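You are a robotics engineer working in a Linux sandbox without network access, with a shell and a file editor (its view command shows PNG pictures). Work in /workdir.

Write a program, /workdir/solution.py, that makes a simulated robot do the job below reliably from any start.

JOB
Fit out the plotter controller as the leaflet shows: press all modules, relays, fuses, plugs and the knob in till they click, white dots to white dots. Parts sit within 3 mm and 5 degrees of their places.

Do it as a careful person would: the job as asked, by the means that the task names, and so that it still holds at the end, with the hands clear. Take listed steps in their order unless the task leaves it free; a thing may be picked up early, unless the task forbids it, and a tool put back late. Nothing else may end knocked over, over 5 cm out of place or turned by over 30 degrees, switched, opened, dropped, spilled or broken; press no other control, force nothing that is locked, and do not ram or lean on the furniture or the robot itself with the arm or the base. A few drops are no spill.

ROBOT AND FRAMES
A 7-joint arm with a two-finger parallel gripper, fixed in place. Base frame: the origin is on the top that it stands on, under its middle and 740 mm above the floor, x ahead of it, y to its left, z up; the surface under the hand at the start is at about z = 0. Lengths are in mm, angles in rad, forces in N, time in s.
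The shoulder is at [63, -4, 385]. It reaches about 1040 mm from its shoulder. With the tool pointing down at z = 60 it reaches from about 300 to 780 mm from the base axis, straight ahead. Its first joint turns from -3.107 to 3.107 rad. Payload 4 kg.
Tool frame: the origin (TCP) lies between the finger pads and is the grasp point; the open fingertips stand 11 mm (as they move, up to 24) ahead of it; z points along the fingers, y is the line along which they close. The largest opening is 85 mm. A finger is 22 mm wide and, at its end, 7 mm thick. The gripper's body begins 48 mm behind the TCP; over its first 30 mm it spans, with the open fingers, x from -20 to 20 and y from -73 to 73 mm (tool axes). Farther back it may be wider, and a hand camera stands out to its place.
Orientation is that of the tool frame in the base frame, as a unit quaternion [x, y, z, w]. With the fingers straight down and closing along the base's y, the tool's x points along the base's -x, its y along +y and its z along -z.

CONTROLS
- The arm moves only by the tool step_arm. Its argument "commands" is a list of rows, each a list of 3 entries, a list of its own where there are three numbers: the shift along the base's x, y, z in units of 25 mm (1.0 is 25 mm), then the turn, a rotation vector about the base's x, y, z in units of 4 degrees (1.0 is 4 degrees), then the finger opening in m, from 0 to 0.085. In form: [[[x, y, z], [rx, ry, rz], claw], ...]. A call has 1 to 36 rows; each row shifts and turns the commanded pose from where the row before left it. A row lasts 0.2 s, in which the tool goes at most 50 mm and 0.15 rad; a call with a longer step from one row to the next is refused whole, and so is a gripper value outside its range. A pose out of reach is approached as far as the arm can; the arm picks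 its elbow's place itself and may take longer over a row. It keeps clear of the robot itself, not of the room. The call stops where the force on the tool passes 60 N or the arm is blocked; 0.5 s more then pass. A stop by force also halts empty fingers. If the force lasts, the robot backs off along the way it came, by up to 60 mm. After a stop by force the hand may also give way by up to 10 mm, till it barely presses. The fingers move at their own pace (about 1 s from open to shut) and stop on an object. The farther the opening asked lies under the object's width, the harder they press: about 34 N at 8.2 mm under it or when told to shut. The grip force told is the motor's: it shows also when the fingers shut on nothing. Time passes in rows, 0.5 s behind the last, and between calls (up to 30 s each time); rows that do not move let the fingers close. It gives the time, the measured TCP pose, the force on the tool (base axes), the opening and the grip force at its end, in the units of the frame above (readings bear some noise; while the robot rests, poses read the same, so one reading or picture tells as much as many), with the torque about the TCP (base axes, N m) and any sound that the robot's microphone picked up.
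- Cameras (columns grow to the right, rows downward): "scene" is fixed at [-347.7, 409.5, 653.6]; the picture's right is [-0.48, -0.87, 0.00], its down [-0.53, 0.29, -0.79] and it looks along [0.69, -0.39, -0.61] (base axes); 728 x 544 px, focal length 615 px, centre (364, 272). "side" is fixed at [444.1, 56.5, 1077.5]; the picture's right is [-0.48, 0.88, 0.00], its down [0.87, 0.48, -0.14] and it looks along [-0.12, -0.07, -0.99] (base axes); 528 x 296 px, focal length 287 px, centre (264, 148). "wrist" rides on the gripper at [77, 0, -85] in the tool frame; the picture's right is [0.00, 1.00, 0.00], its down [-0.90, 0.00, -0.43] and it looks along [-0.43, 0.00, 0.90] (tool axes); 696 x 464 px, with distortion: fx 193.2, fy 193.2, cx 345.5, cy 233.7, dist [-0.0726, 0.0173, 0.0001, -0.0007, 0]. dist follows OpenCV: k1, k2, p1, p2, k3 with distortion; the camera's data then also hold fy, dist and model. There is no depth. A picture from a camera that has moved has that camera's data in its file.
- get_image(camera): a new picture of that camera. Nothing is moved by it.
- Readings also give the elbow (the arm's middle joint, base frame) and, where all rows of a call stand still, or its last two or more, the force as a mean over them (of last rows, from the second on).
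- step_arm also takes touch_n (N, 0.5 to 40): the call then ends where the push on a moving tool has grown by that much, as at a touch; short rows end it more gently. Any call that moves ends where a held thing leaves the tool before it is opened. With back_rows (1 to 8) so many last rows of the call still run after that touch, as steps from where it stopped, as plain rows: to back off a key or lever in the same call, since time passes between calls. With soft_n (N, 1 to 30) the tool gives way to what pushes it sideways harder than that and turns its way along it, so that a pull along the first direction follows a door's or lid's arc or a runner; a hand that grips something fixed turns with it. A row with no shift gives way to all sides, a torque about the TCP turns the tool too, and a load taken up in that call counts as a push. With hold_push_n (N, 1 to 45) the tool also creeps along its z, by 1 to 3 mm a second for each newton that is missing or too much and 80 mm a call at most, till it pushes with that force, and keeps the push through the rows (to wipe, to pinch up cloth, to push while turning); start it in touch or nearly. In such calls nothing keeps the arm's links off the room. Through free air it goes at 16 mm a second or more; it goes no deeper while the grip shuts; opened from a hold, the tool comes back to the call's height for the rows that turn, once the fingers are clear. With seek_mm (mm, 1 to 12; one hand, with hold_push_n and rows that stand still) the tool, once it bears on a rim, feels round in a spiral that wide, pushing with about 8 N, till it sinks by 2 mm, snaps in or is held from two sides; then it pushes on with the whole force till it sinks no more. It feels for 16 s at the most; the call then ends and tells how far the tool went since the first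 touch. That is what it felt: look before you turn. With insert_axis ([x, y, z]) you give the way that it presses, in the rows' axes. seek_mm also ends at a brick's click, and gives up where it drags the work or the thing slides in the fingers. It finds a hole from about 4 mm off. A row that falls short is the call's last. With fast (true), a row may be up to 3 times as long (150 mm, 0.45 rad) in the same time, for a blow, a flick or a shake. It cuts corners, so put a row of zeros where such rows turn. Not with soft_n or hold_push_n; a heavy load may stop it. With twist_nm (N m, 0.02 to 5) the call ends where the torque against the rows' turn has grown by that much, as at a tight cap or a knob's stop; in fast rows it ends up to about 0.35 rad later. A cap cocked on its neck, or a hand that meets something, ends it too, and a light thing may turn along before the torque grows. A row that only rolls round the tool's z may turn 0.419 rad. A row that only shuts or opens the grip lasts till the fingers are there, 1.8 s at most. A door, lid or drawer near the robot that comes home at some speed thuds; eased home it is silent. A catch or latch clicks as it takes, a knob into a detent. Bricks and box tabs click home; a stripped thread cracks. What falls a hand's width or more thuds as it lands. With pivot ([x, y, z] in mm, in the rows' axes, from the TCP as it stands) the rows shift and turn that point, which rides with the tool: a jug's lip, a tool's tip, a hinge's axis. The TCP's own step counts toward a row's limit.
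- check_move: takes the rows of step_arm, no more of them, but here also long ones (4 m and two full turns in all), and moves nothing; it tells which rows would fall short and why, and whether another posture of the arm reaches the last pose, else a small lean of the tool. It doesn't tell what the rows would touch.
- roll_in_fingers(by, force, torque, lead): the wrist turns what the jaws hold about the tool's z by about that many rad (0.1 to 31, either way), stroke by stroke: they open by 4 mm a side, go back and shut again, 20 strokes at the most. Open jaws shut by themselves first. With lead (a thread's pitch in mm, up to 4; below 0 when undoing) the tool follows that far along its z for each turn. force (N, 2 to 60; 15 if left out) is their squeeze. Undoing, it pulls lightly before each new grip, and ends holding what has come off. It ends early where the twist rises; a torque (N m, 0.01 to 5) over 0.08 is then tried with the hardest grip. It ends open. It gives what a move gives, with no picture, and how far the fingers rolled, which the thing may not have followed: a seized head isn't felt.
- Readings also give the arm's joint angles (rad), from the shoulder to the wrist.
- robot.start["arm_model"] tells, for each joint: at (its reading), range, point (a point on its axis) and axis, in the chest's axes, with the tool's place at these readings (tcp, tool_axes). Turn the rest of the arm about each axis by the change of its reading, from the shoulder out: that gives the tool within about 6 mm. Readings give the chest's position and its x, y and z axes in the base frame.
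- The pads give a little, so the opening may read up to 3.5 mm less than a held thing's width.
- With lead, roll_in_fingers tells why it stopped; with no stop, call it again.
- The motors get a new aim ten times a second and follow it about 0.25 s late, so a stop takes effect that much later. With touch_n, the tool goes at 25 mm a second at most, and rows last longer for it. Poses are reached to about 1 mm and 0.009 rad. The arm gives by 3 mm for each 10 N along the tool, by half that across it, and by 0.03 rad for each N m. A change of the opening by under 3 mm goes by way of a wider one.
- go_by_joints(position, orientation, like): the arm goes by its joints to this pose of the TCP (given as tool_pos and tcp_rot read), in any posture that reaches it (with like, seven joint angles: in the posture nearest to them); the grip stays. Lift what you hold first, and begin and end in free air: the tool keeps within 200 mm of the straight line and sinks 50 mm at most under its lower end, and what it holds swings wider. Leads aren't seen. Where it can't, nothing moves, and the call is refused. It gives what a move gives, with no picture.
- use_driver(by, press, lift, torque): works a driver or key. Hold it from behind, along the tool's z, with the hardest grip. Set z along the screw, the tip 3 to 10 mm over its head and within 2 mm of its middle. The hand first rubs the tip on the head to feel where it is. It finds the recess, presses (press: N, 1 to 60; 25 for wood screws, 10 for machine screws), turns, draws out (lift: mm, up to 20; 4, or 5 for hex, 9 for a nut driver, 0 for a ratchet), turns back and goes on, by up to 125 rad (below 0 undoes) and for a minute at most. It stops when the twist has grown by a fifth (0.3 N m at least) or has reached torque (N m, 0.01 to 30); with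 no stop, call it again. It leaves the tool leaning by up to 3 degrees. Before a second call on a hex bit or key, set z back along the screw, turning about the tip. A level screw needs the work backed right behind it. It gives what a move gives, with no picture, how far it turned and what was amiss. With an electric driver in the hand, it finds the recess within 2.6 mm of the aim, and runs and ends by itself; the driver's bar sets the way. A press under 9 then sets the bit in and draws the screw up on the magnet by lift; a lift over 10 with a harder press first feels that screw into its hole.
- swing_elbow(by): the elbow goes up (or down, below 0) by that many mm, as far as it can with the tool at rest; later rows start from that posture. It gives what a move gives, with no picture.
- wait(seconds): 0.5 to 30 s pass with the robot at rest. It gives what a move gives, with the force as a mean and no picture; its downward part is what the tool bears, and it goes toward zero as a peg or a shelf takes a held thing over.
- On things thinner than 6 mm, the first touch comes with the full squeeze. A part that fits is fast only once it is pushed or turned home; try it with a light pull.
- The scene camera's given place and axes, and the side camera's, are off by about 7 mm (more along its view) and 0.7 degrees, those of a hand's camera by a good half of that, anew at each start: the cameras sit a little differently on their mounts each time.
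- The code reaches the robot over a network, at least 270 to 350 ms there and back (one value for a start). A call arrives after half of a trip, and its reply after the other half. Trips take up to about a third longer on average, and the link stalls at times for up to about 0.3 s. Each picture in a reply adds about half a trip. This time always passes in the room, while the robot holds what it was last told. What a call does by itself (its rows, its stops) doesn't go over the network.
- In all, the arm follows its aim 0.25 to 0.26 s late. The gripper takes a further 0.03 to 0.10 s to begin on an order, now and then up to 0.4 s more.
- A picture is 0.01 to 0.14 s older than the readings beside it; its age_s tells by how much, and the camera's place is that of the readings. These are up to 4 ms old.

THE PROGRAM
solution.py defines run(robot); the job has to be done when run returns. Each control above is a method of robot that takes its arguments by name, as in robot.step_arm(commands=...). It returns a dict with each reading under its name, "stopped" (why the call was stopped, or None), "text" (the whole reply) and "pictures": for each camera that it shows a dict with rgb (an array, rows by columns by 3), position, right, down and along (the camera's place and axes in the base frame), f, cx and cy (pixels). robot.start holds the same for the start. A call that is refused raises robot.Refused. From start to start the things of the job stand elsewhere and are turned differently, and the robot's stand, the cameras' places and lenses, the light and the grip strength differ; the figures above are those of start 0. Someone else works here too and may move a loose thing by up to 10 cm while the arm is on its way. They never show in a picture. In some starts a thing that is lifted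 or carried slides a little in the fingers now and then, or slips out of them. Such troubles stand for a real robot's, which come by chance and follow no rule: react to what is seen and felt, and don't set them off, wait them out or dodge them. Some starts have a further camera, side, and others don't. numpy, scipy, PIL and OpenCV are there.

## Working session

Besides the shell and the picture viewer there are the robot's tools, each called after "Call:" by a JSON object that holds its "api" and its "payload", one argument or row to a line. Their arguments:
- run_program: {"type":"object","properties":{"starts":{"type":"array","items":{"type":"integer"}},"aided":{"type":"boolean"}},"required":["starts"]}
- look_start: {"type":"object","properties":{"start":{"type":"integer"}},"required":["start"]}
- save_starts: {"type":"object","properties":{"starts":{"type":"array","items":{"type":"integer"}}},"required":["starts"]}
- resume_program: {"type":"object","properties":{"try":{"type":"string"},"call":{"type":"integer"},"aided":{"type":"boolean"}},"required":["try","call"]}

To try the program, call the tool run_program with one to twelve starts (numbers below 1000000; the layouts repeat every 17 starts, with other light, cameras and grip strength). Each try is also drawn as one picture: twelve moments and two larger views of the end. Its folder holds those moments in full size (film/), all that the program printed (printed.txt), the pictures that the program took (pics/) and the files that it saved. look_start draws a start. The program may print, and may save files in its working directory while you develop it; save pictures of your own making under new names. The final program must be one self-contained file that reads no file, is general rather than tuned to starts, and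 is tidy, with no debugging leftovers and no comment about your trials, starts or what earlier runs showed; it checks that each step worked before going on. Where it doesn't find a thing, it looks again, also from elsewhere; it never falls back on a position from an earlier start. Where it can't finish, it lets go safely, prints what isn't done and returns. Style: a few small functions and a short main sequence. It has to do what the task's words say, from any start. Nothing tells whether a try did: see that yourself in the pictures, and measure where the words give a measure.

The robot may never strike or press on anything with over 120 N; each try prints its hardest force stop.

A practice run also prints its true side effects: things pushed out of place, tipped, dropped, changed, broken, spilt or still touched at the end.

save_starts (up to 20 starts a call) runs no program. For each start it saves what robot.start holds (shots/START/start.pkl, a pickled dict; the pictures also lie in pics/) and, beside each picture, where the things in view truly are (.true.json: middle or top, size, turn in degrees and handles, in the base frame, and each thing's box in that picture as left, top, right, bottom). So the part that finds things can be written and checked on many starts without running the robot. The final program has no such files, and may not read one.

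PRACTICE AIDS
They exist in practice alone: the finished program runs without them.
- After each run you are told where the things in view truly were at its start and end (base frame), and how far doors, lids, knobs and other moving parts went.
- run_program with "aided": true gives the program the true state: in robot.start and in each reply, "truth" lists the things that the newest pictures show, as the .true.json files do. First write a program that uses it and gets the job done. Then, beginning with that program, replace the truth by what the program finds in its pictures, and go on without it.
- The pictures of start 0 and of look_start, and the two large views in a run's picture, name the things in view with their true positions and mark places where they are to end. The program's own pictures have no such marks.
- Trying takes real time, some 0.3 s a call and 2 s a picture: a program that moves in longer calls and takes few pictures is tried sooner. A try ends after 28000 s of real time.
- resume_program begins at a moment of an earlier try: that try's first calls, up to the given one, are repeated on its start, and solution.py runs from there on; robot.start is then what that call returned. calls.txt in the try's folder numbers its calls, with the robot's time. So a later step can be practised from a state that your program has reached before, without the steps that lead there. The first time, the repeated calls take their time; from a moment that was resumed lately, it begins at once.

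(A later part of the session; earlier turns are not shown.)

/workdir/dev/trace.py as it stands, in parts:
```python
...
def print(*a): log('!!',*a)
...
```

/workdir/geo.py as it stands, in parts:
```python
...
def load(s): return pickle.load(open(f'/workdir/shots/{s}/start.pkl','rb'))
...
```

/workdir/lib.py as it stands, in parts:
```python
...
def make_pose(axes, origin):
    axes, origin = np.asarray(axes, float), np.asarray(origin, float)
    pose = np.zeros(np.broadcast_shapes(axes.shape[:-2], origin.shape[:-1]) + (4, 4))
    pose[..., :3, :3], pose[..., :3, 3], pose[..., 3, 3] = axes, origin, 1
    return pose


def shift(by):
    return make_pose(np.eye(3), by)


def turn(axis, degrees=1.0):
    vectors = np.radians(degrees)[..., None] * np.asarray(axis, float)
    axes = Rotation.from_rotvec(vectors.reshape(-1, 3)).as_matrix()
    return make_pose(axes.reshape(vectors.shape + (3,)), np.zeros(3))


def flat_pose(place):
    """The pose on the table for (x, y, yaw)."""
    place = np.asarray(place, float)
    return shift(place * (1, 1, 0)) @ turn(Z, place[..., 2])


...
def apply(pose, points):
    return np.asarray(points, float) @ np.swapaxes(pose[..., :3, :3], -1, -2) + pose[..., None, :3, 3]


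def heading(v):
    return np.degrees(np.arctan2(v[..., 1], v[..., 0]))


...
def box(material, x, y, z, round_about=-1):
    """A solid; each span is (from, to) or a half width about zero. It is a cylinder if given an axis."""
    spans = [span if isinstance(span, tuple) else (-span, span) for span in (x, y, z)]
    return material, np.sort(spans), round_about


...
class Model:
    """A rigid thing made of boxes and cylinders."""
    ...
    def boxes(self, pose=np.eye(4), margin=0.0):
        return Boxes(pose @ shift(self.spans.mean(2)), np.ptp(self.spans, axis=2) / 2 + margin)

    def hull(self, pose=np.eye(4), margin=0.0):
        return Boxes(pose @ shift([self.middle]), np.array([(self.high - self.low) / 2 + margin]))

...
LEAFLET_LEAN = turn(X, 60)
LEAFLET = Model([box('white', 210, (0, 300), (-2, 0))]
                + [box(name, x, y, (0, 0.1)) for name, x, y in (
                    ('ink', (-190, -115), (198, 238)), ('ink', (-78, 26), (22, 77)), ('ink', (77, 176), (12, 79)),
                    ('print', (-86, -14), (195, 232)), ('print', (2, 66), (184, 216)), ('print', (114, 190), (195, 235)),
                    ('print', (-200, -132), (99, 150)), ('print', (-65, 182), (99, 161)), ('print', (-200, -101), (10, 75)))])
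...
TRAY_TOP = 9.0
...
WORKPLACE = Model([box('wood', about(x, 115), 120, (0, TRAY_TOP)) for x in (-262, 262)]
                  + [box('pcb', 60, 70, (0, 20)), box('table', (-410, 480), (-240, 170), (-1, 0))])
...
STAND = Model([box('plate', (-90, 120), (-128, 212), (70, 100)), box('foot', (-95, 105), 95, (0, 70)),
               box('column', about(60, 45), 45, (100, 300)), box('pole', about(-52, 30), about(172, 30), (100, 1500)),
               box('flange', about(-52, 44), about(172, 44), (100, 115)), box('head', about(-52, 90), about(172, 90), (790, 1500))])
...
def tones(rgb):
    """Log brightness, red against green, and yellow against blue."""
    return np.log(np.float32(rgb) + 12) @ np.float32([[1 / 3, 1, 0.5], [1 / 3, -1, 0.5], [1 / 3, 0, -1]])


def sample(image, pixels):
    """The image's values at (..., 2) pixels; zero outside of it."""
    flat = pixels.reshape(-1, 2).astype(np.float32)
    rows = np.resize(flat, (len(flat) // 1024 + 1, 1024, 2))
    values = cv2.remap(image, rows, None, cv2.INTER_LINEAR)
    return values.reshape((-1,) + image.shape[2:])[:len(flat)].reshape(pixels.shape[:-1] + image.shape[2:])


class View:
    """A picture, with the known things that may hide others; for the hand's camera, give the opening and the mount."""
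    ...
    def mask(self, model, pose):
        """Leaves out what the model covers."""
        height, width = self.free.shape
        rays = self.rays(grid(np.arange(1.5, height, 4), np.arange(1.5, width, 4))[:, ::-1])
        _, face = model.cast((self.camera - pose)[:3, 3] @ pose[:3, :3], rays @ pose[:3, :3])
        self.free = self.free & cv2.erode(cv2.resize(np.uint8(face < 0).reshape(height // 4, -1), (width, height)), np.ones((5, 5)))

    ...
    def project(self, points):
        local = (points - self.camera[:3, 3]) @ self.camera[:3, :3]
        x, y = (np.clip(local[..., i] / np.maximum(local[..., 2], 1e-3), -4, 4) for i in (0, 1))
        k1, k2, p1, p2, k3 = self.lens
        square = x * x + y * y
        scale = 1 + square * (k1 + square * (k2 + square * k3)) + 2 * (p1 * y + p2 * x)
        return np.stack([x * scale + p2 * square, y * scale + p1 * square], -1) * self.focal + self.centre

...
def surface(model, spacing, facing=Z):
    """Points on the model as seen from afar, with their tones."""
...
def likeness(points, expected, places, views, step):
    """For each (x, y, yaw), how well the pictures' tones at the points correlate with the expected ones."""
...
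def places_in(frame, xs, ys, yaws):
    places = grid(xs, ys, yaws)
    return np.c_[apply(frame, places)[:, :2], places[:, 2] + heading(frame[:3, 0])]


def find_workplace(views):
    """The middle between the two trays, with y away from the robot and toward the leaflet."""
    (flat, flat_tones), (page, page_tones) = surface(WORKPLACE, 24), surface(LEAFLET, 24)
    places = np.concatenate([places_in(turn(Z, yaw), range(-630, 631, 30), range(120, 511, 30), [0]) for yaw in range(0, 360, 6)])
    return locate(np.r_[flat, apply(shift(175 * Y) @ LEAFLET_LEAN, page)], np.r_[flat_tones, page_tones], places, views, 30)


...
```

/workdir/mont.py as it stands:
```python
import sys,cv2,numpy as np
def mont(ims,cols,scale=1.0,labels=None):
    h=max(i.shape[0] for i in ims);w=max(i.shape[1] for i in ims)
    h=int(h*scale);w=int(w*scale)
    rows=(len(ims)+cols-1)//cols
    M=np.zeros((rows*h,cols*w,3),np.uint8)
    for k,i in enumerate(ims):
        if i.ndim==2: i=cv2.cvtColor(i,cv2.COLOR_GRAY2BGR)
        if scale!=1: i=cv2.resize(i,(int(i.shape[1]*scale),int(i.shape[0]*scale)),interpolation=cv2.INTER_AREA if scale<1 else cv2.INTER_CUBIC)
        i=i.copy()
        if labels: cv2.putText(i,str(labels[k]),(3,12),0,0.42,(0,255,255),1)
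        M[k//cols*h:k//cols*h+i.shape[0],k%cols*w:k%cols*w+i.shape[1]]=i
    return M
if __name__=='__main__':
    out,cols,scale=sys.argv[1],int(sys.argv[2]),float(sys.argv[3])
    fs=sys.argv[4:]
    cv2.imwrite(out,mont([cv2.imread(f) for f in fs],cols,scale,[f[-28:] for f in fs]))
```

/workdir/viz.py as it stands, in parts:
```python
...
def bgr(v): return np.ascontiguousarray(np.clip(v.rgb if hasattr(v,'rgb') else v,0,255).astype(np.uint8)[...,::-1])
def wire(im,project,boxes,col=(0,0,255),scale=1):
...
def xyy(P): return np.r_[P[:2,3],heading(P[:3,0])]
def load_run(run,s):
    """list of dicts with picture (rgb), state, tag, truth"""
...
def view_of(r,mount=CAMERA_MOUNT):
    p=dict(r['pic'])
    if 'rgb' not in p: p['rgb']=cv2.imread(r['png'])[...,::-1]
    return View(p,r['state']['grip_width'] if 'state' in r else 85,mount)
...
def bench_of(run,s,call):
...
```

View /workdir/tmp/a.png

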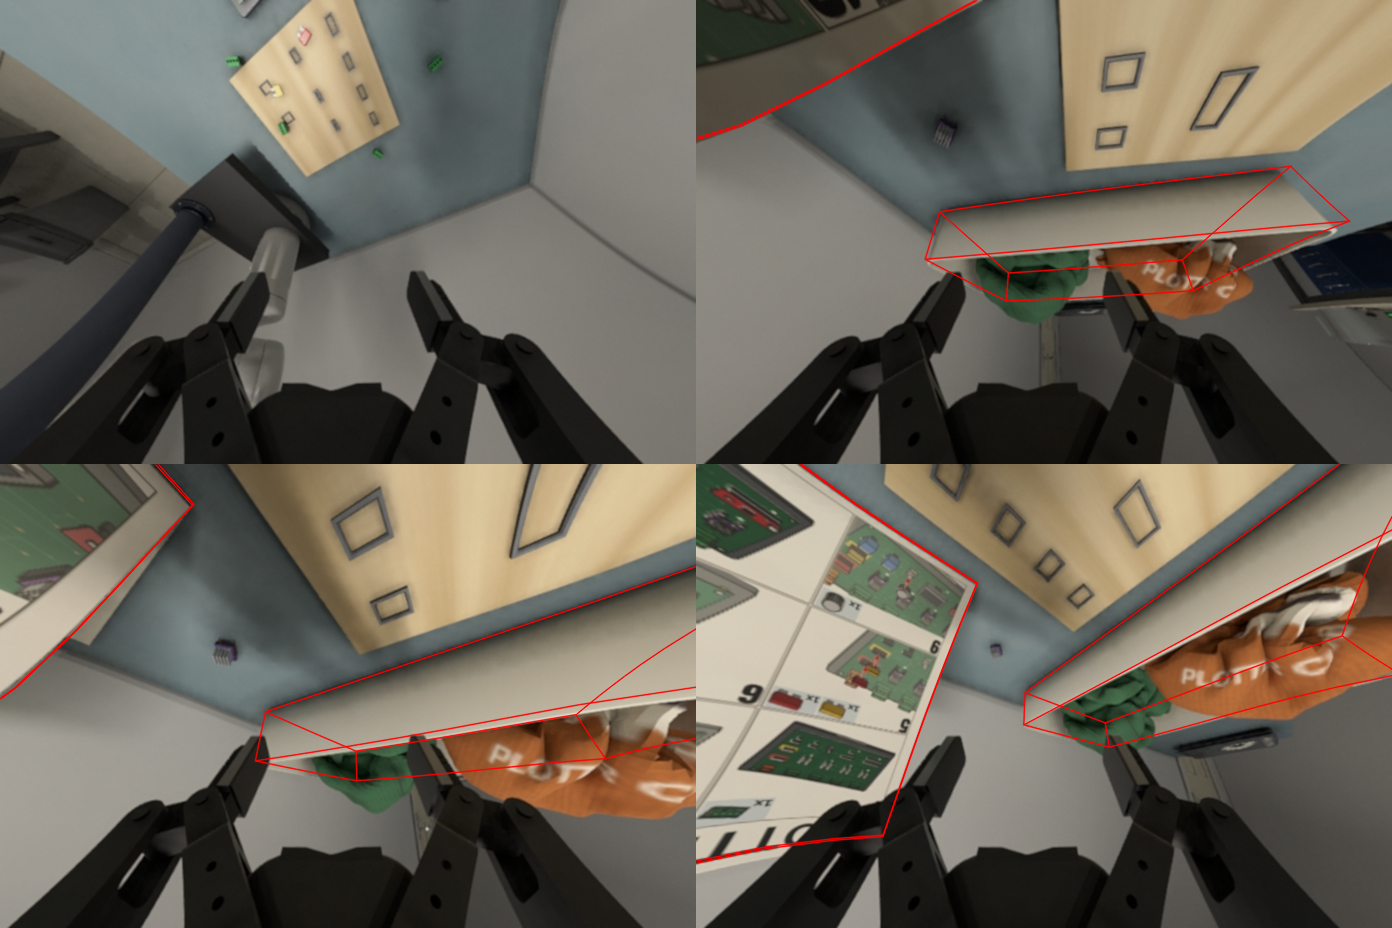

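```bash
cd /workdir && export OMP_NUM_THREADS=1 OPENBLAS_NUM_THREADS=1; ls runs/016_start4/pics/*.png | head -9 | tr '\n' ' '; cat > t1.py <<'E'
from viz import *
import json
s=int(sys.argv[1])
R=load_run(16,s)
sc=pickle.load(open(f'runs/016_start{s}/shot000.pkl','rb'))['pictures']['scene'];sc['rgb']=cv2.imread(f'runs/016_start{s}/pics/001_scene.png')[...,::-1]
V=[View(sc)]+[view_of(r) for r in R[:2]]
t=time.time();W=find_workplace(V);print(xyy(W),time.time()-t)
b=bench_of(16,s,300);T=make_pose(b.frame[:3,:3],(b.trays[0]+b.trays[1])[:3,3]/2);print(xyy(T))
(flat, flat_tones), (page, page_tones) = surface(WORKPLACE, 24), surface(LEAFLET, 24)
P,E=np.r_[flat, apply(shift(175 * Y) @ LEAFLET_LEAN, page)], np.r_[flat_tones, page_tones]
for vs in (V,V[:1],V[1:2],V[2:]): print(likeness(P,E,np.array([xyy(W),xyy(T)]),vs,10))
ims=[]
for v in V:
    im=bgr(v)
    for w,c in((W,(0,0,255)),(T,(0,255,0))): wire(im,v.project,WORKPLACE.boxes(w)+LEAFLET.hull(w@shift(175*Y)@LEAFLET_LEAN),c)
    ims.append(im)
cv2.imwrite('tmp/a.png',mont(ims,3,.7))
E
python3 t1.py 4
```

```text
runs/016_start4/pics/000_scene.png runs/016_start4/pics/000_side.png runs/016_start4/pics/000_wrist.png runs/016_start4/pics/001_scene.png runs/016_start4/pics/002_wrist.png runs/016_start4/pics/004_wrist.png runs/016_start4/pics/007_wrist.png runs/016_start4/pics/052_wrist.png runs/016_start4/pics/054_wrist.png [ -73.52 -241.6   177.56] 12.787075757980347
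[ 449.84 -254.49  178.9 ]
[0.47 0.44]
[0.28 0.46]
[0.44 0.37]
[0.44 0.36]
```

View /workdir/tmp/a.png

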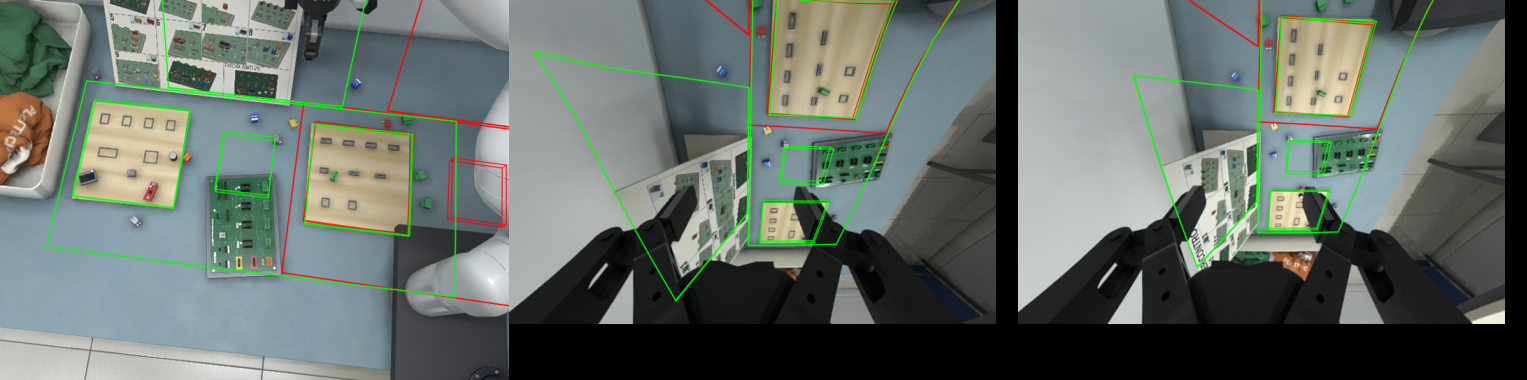

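```bash
cd /workdir && ls shots | tr '\n' ' '; cat mkworld2.py | head -30; python3 - <<'E'
import pickle,numpy as np
for s in range(17):
    B,T,L,N,parts=pickle.load(open(f'/workdir/tmp/world{s}.pkl','rb'))
    m=(T[0]+T[1])[:3,3]/2;R=T[0][:3,:3];d=(T[1]-T[0])[:3,3]
    print(s,(m@R).round(),(d@R).round(),((L[:3,3]-m)@R).round(),((N[:3,3]-m)@R).round(),((B[:3,3]-m)@R).round(), np.degrees(np.arctan2(R[1,0],R[0,0])).round(), ((np.array(pickle.load(open(f'/workdir/shots/{s}/start.pkl','rb'))['tool_pos'])-m)@R).round())
E
```

```text
0 1 10 11 12 13 14 15 16 17 18 2 3 34 4 5 6 7 8 9 # worlds for the remaining layouts, from start pictures + truth (+ run 014 where it saw the room well)
from viz import *
import mock
for s in map(int,sys.argv[1:]):
    if s in(3,6,9,10):
        b=bench_of(14,s,210);B,T,Lf,N=b.board,b.trays,b.furniture[1][1],b.furniture[2][1];F=b.frame
    else:
        st=pickle.load(open(f'shots/{s}/start.pkl','rb'));V=[View(p,85 if c=='wrist' else None) for c,p in st['pictures'].items()]
        W=find_workplace(V);Lf=find_leaflet(V,W);N=find_bin(V,Lf);T=[find_tray(V,W@shift(262*k*X)) for k in(-1,1)]
        t=[t for t in mock.truth_of(s) if 'board' in t['name']][0];B=flat_pose([*t['centre'][:2],t['yaw']]);F=Lf@shift(apply(inverse(Lf),[N[:3,3]])[0]*X)
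    print(s,xyy(inverse(Lf)@N))
    parts=[(mock.NAMES[t['name']],shift(t['centre'])@turn(Z,t['yaw'])@turn(X,t['tilt'])@shift(-k.model.middle)) for t in mock.truth_of(s) if t['name'] in mock.NAMES for k in [LEAFLET_ORDER[mock.NAMES[t['name']]]]]
    if all(k!=8 for k,_ in parts): parts.append((8,shift({3:(496,-82,0),6:(667,-246,9),9:(275,564,9),10:(168,400,9),4:(613,-254,9)}.get(s,apply(F,[(400,-400,0)])[0]))))
    parts=[(k,resting(LEAFLET_ORDER[k].model,make_pose(p[:3,:3],np.zeros(3)),np.r_[c[:2],9*any((abs(apply(inverse(t),[c])[0,:2])<(115,120)).all() for t in T)])) for k,p in parts for c in apply(p,[LEAFLET_ORDER[k].model.middle])]
    pickle.dump((B,T,Lf,N,parts),open(f'tmp/world{s}.pkl','wb'))
0 [200. 304.   0.] [518.  -1.   0.] [  2. 177.   0.] [-418. -142.    0.] [ 1. 30.  0.] -45.0 [-117.  252.  270.]
1 [-360.  287.    0.] [535. -10.   0.] [-12. 174.   0.] [-412. -163.    0.] [-8. 28.  0.] 177.0 [-167. -154.  268.]
2 [-398.  305.    0.] [522.  -2.   0.] [ -5. 173.   0.] [-418. -129.    0.] [-0. 33.  0.] -90.0 [-10. -93. 330.]
3 [-449.  274.    0.] [535. -23.   0.] [ 15. 177.   0.] [-417. -115.    0.] [10. 29.  0.] -178.0 [-66. -98. 270.]
4 [-458.  249.    0.] [523.   4.   0.] [-123.  166.    0.] [-413. -127.    0.] [  18. -141.    0.] 179.0 [109. 167. 294.]
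5 [-210.  304.    0.] [521.   6.   0.] [ 49. 175.   0.] [-420. -146.    0.] [-5. 35.  0.] -136.0 [ 77. 227. 327.]
6 [-325.  337.    0.] [522. -51.   0.] [-13. 154.   0.] [-427.  -97.    0.] [ 5. 28.  0.] -175.0 [-167. -104.  293.]
7 [-204.  303.    0.] [523.  -1.   0.] [ 20. 182.   0.] [-413. -153.    0.] [ 7. 68.  0.] -90.0 [ 78. 146. 251.]
8 [304. 300.   0.] [524. -11.   0.] [ -2. 184.   0.] [-419. -126.    0.] [-9. 33.  0.] -0.0 [ 240. -306.  294.]
9 [-403.  256.    0.] [514.  -2.   0.] [-12. 174.   0.] [-415. -139.    0.] [ 3. 30.  0.] -90.0 [-47.  -3. 347.]
10 [192. 299.   0.] [542.   5.   0.] [-25. 196.   0.] [-418. -134.    0.] [-10.  19.   0.] -47.0 [263.  -2. 326.]
11 [-196.  317.    0.] [520.   2.   0.] [-23. 177.   0.] [-416. -136.    0.] [-13.  14.   0.] -90.0 [ 19. 161. 271.]
12 [-444.  257.    0.] [523.   2.   0.] [  1. 174.   0.] [-418. -133.    0.] [-12. -24.   0.] -180.0 [-147. -185.  278.]
13 [-460.  293.    0.] [525.   5.   0.] [-28. 152.   0.] [-409. -154.    0.] [-7. 41.  0.] -92.0 [ -61. -142.  264.]
14 [-409.  251.    0.] [495.  31.   0.] [-15. 168.   0.] [-429. -158.    0.] [-1. 19.  0.] -92.0 [ -40. -353.  252.]
15 [-194.  302.    0.] [522.   4.   0.] [ -6. 178.   0.] [-590.  -56.    0.] [-22.   7.   0.] -136.0 [162. 169. 334.]
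16 [-398.  305.    0.] [518.   3.   0.] [-11. 175.   0.] [-417. -137.    0.] [-3. 29.  0.] -135.0 [-122. -255.  314.]
```

Call:
{"api": "save_starts", "payload": {
  "starts": [19,20,21,22,23,24,25,26,27,28,29,30,31,32,33,38,55,72]
}}

```text
shots/19: start.pkl, pics/000_scene.true.json, pics/000_wrist.true.json, pics/000_side.true.json
shots/20: start.pkl, pics/000_scene.true.json, pics/000_wrist.true.json, pics/000_side.true.json
shots/21: start.pkl, pics/000_scene.true.json, pics/000_wrist.true.json, pics/000_side.true.json
shots/22: start.pkl, pics/000_scene.true.json, pics/000_wrist.true.json, pics/000_side.true.json
shots/23: start.pkl, pics/000_scene.true.json, pics/000_wrist.true.json, pics/000_side.true.json
shots/24: start.pkl, pics/000_scene.true.json, pics/000_wrist.true.json, pics/000_side.true.json
shots/25: start.pkl, pics/000_scene.true.json, pics/000_wrist.true.json, pics/000_side.true.json
shots/26: start.pkl, pics/000_scene.true.json, pics/000_wrist.true.json, pics/000_side.true.json
shots/27: start.pkl, pics/000_scene.true.json, pics/000_wrist.true.json, pics/000_side.true.json
shots/28: start.pkl, pics/000_scene.true.json, pics/000_wrist.true.json, pics/000_side.true.json
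shots/29: start.pkl, pics/000_scene.true.json, pics/000_wrist.true.json, pics/000_side.true.json
shots/30: start.pkl, pics/000_scene.true.json, pics/000_wrist.true.json, pics/000_side.true.json
shots/31: start.pkl, pics/000_scene.true.json, pics/000_wrist.true.json, pics/000_side.true.json
shots/32: start.pkl, pics/000_scene.true.json, pics/000_wrist.true.json, pics/000_side.true.json
shots/33: start.pkl, pics/000_scene.true.json, pics/000_wrist.true.json, pics/000_side.true.json
shots/38: start.pkl, pics/000_scene.true.json, pics/000_wrist.true.json, pics/000_side.true.json
shots/55: start.pkl, pics/000_scene.true.json, pics/000_wrist.true.json, pics/000_side.true.json
shots/72: start.pkl, pics/000_scene.true.json, pics/000_wrist.true.json, pics/000_side.true.json
```

```bash
cd /workdir && export OMP_NUM_THREADS=1 OPENBLAS_NUM_THREADS=1; cat > t1.py <<'E'
from viz import *
ims=[];L=[]
for s in list(range(17))+[21,38,55]:
    st=pickle.load(open(f'shots/{s}/start.pkl','rb'));ims.append(bgr(st['pictures']['scene']['rgb']));L.append(s)
cv2.imwrite('tmp/a.png',mont(ims,5,.4,L))
for s in (4,21,38,55,72,5,22):
    st=pickle.load(open(f'shots/{s}/start.pkl','rb'));print(s,st['tool_pos'],np.round(st['tcp_rot'],2),st['pictures']['scene']['position'])
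E
python3 t1.py
```

```text
4 [342.8, -421.8, 293.7] [0. 1. 0. 0.] [ 390.6  119.9 1080. ]
21 [136.5, -432.7, 323.9] [0. 1. 0. 0.] [964.1 258.9 831.9]
38 [320.2, -319.8, 349.4] [0. 1. 0. 0.] [ 388.3   98.  1087. ]
55 [334.2, -426.4, 324.1] [0. 1. 0. 0.] [ 491.7  169.6 1060.8]
72 [157.9, -458.6, 251.1] [0. 1. 0. 0.] [889.5 257.5 887.2]
5 [465.3, -288.4, 326.6] [0. 1. 0. 0.] [ 557.5   33.8 1070.8]
22 [539.4, 67.6, 306.7] [0. 1. 0. 0.] [ 459.2 -196.  1081.3]
```

View /workdir/tmp/a.png

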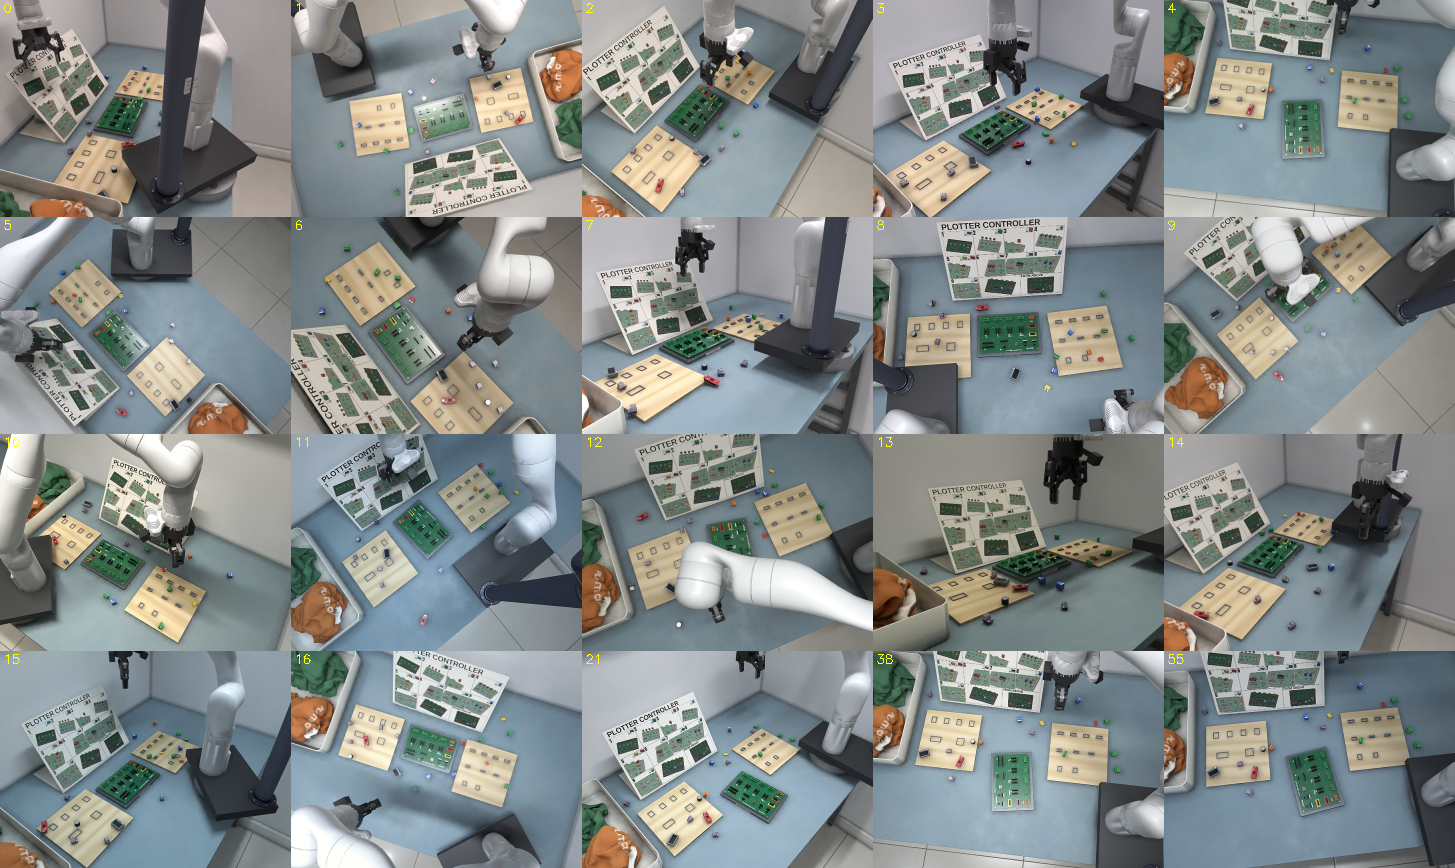

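```bash
cd /workdir && export OMP_NUM_THREADS=1 OPENBLAS_NUM_THREADS=1; cat > t1.py <<'E'
from viz import *
def terms(points, expected, places, view, step):
    weights = np.float32((0.4, 1, 1))
    world = np.float32(apply(flat_pose(places), points))
    pixels = view.project(world)
    seen = np.float32(sample(view.free, pixels))[..., None]
    blur = max(0.6, 0.3 * step * view.focal[0] / view.camera[2, 3])
    found = sample(cv2.GaussianBlur(tones(view.rgb), (0, 0), blur), pixels)
    number = seen.sum(1, keepdims=True) + 1e-3
    a, b = ((v - (v * seen).sum(1, keepdims=True) / number) * seen * weights for v in (found, expected))
    return np.c_[2*(a*b).sum((1,2)),(a*a).sum((1,2)),(b*b).sum((1,2))]/(len(points) * np.var(expected * weights, 0).sum())
places = np.concatenate([places_in(turn(Z, yaw), range(-630, 631, 30), range(120, 511, 30), [0]) for yaw in range(0, 360, 6)])
M=Model([box('wood', 115, 120, (0, TRAY_TOP)), box('table', 150, 175, (-1, 0))])
P,E=surface(M,24)
for s in map(int,sys.argv[1:]):
    st=pickle.load(open(f'shots/{s}/start.pkl','rb'));V=[View(st['pictures']['scene']),View(st['pictures']['wrist'],85)]
    for v in V: v.mask(STAND if v is V[1] else Model(STAND.solids[:4]),np.eye(4))
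    out=[]
    for side in(-1,1):
        out.append([np.concatenate([terms(P+262*side*X,E,some,v,30) for some in np.array_split(places,20)]) for v in V])
    np.save(f'tmp/wp{s}.npy',np.float32(out))
np.save('tmp/wpp.npy',places)
E
(python3 t1.py $(seq 0 18) & python3 t1.py $(seq 19 34) 38 55 72; wait); cat > t2.py <<'E'
from viz import *
places=np.load('tmp/wpp.npy');res=[]
S=list(range(35))+[38,55,72]
for s in S:
    B,T,L,N,parts=pickle.load(open(f'/workdir/tmp/world{s%17}.pkl','rb'))
    m=(T[0]+T[1])[:2,3]/2;yaw=heading((T[1]-T[0])[:3,3])
    d=np.linalg.norm(places[:,:2]-m,axis=1);a=np.abs((places[:,2]-yaw+180)%360-180)
    good=(d<50)&(a<10);bad=(d>130)|(a>25)
    t=np.load(f'tmp/wp{s}.npy') # side, view, place, 3
    per=t[...,0]/(t[...,1]+t[...,2]+0.3)
    tray=t[...,0].sum(1)/(t[...,1:].sum((1,3))+0.3)
    V=[tray.min(0),tray.mean(0),per[:,0].mean(0),per.mean((0,1)),t[...,0].sum((0,1))/(t[...,1:].sum((0,1,3))+.6),t[...,0].sum((0,1))/(t[...,1:].sum((0,1,3))+3),np.sqrt(np.maximum(tray,0).prod(0))]
    res.append([(v[good].max(),v[bad].max()) for v in V])
res=np.array(res);mg=res[...,0]-res[...,1]
print(np.sort(mg,0)[:5]);print(np.array(S)[np.argsort(mg,0)[:5]]);print(res[...,0].min(0),res[...,1].max(0))
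E
python3 t2.py
```

```text
[[ 0.07  0.06  0.08  0.06 -0.05  0.02  0.09]
 [ 0.2   0.16  0.11  0.09 -0.04  0.02  0.19]
 [ 0.22  0.17  0.13  0.12 -0.04  0.03  0.21]
 [ 0.26  0.17  0.14  0.12 -0.02  0.05  0.22]
 [ 0.26  0.17  0.15  0.13 -0.01  0.06  0.23]]
[[34 34 34 34 29 34 34]
 [15  4 24 25  4 17 15]
 [14 30  7 20 55 10 14]
 [20 25 30 23 10  4  4]
 [29 55 22 14 17 55 25]]
[0.37 0.52 0.39 0.39 0.52 0.36 0.51] [0.45 0.49 0.48 0.43 0.72 0.48 0.46]
```

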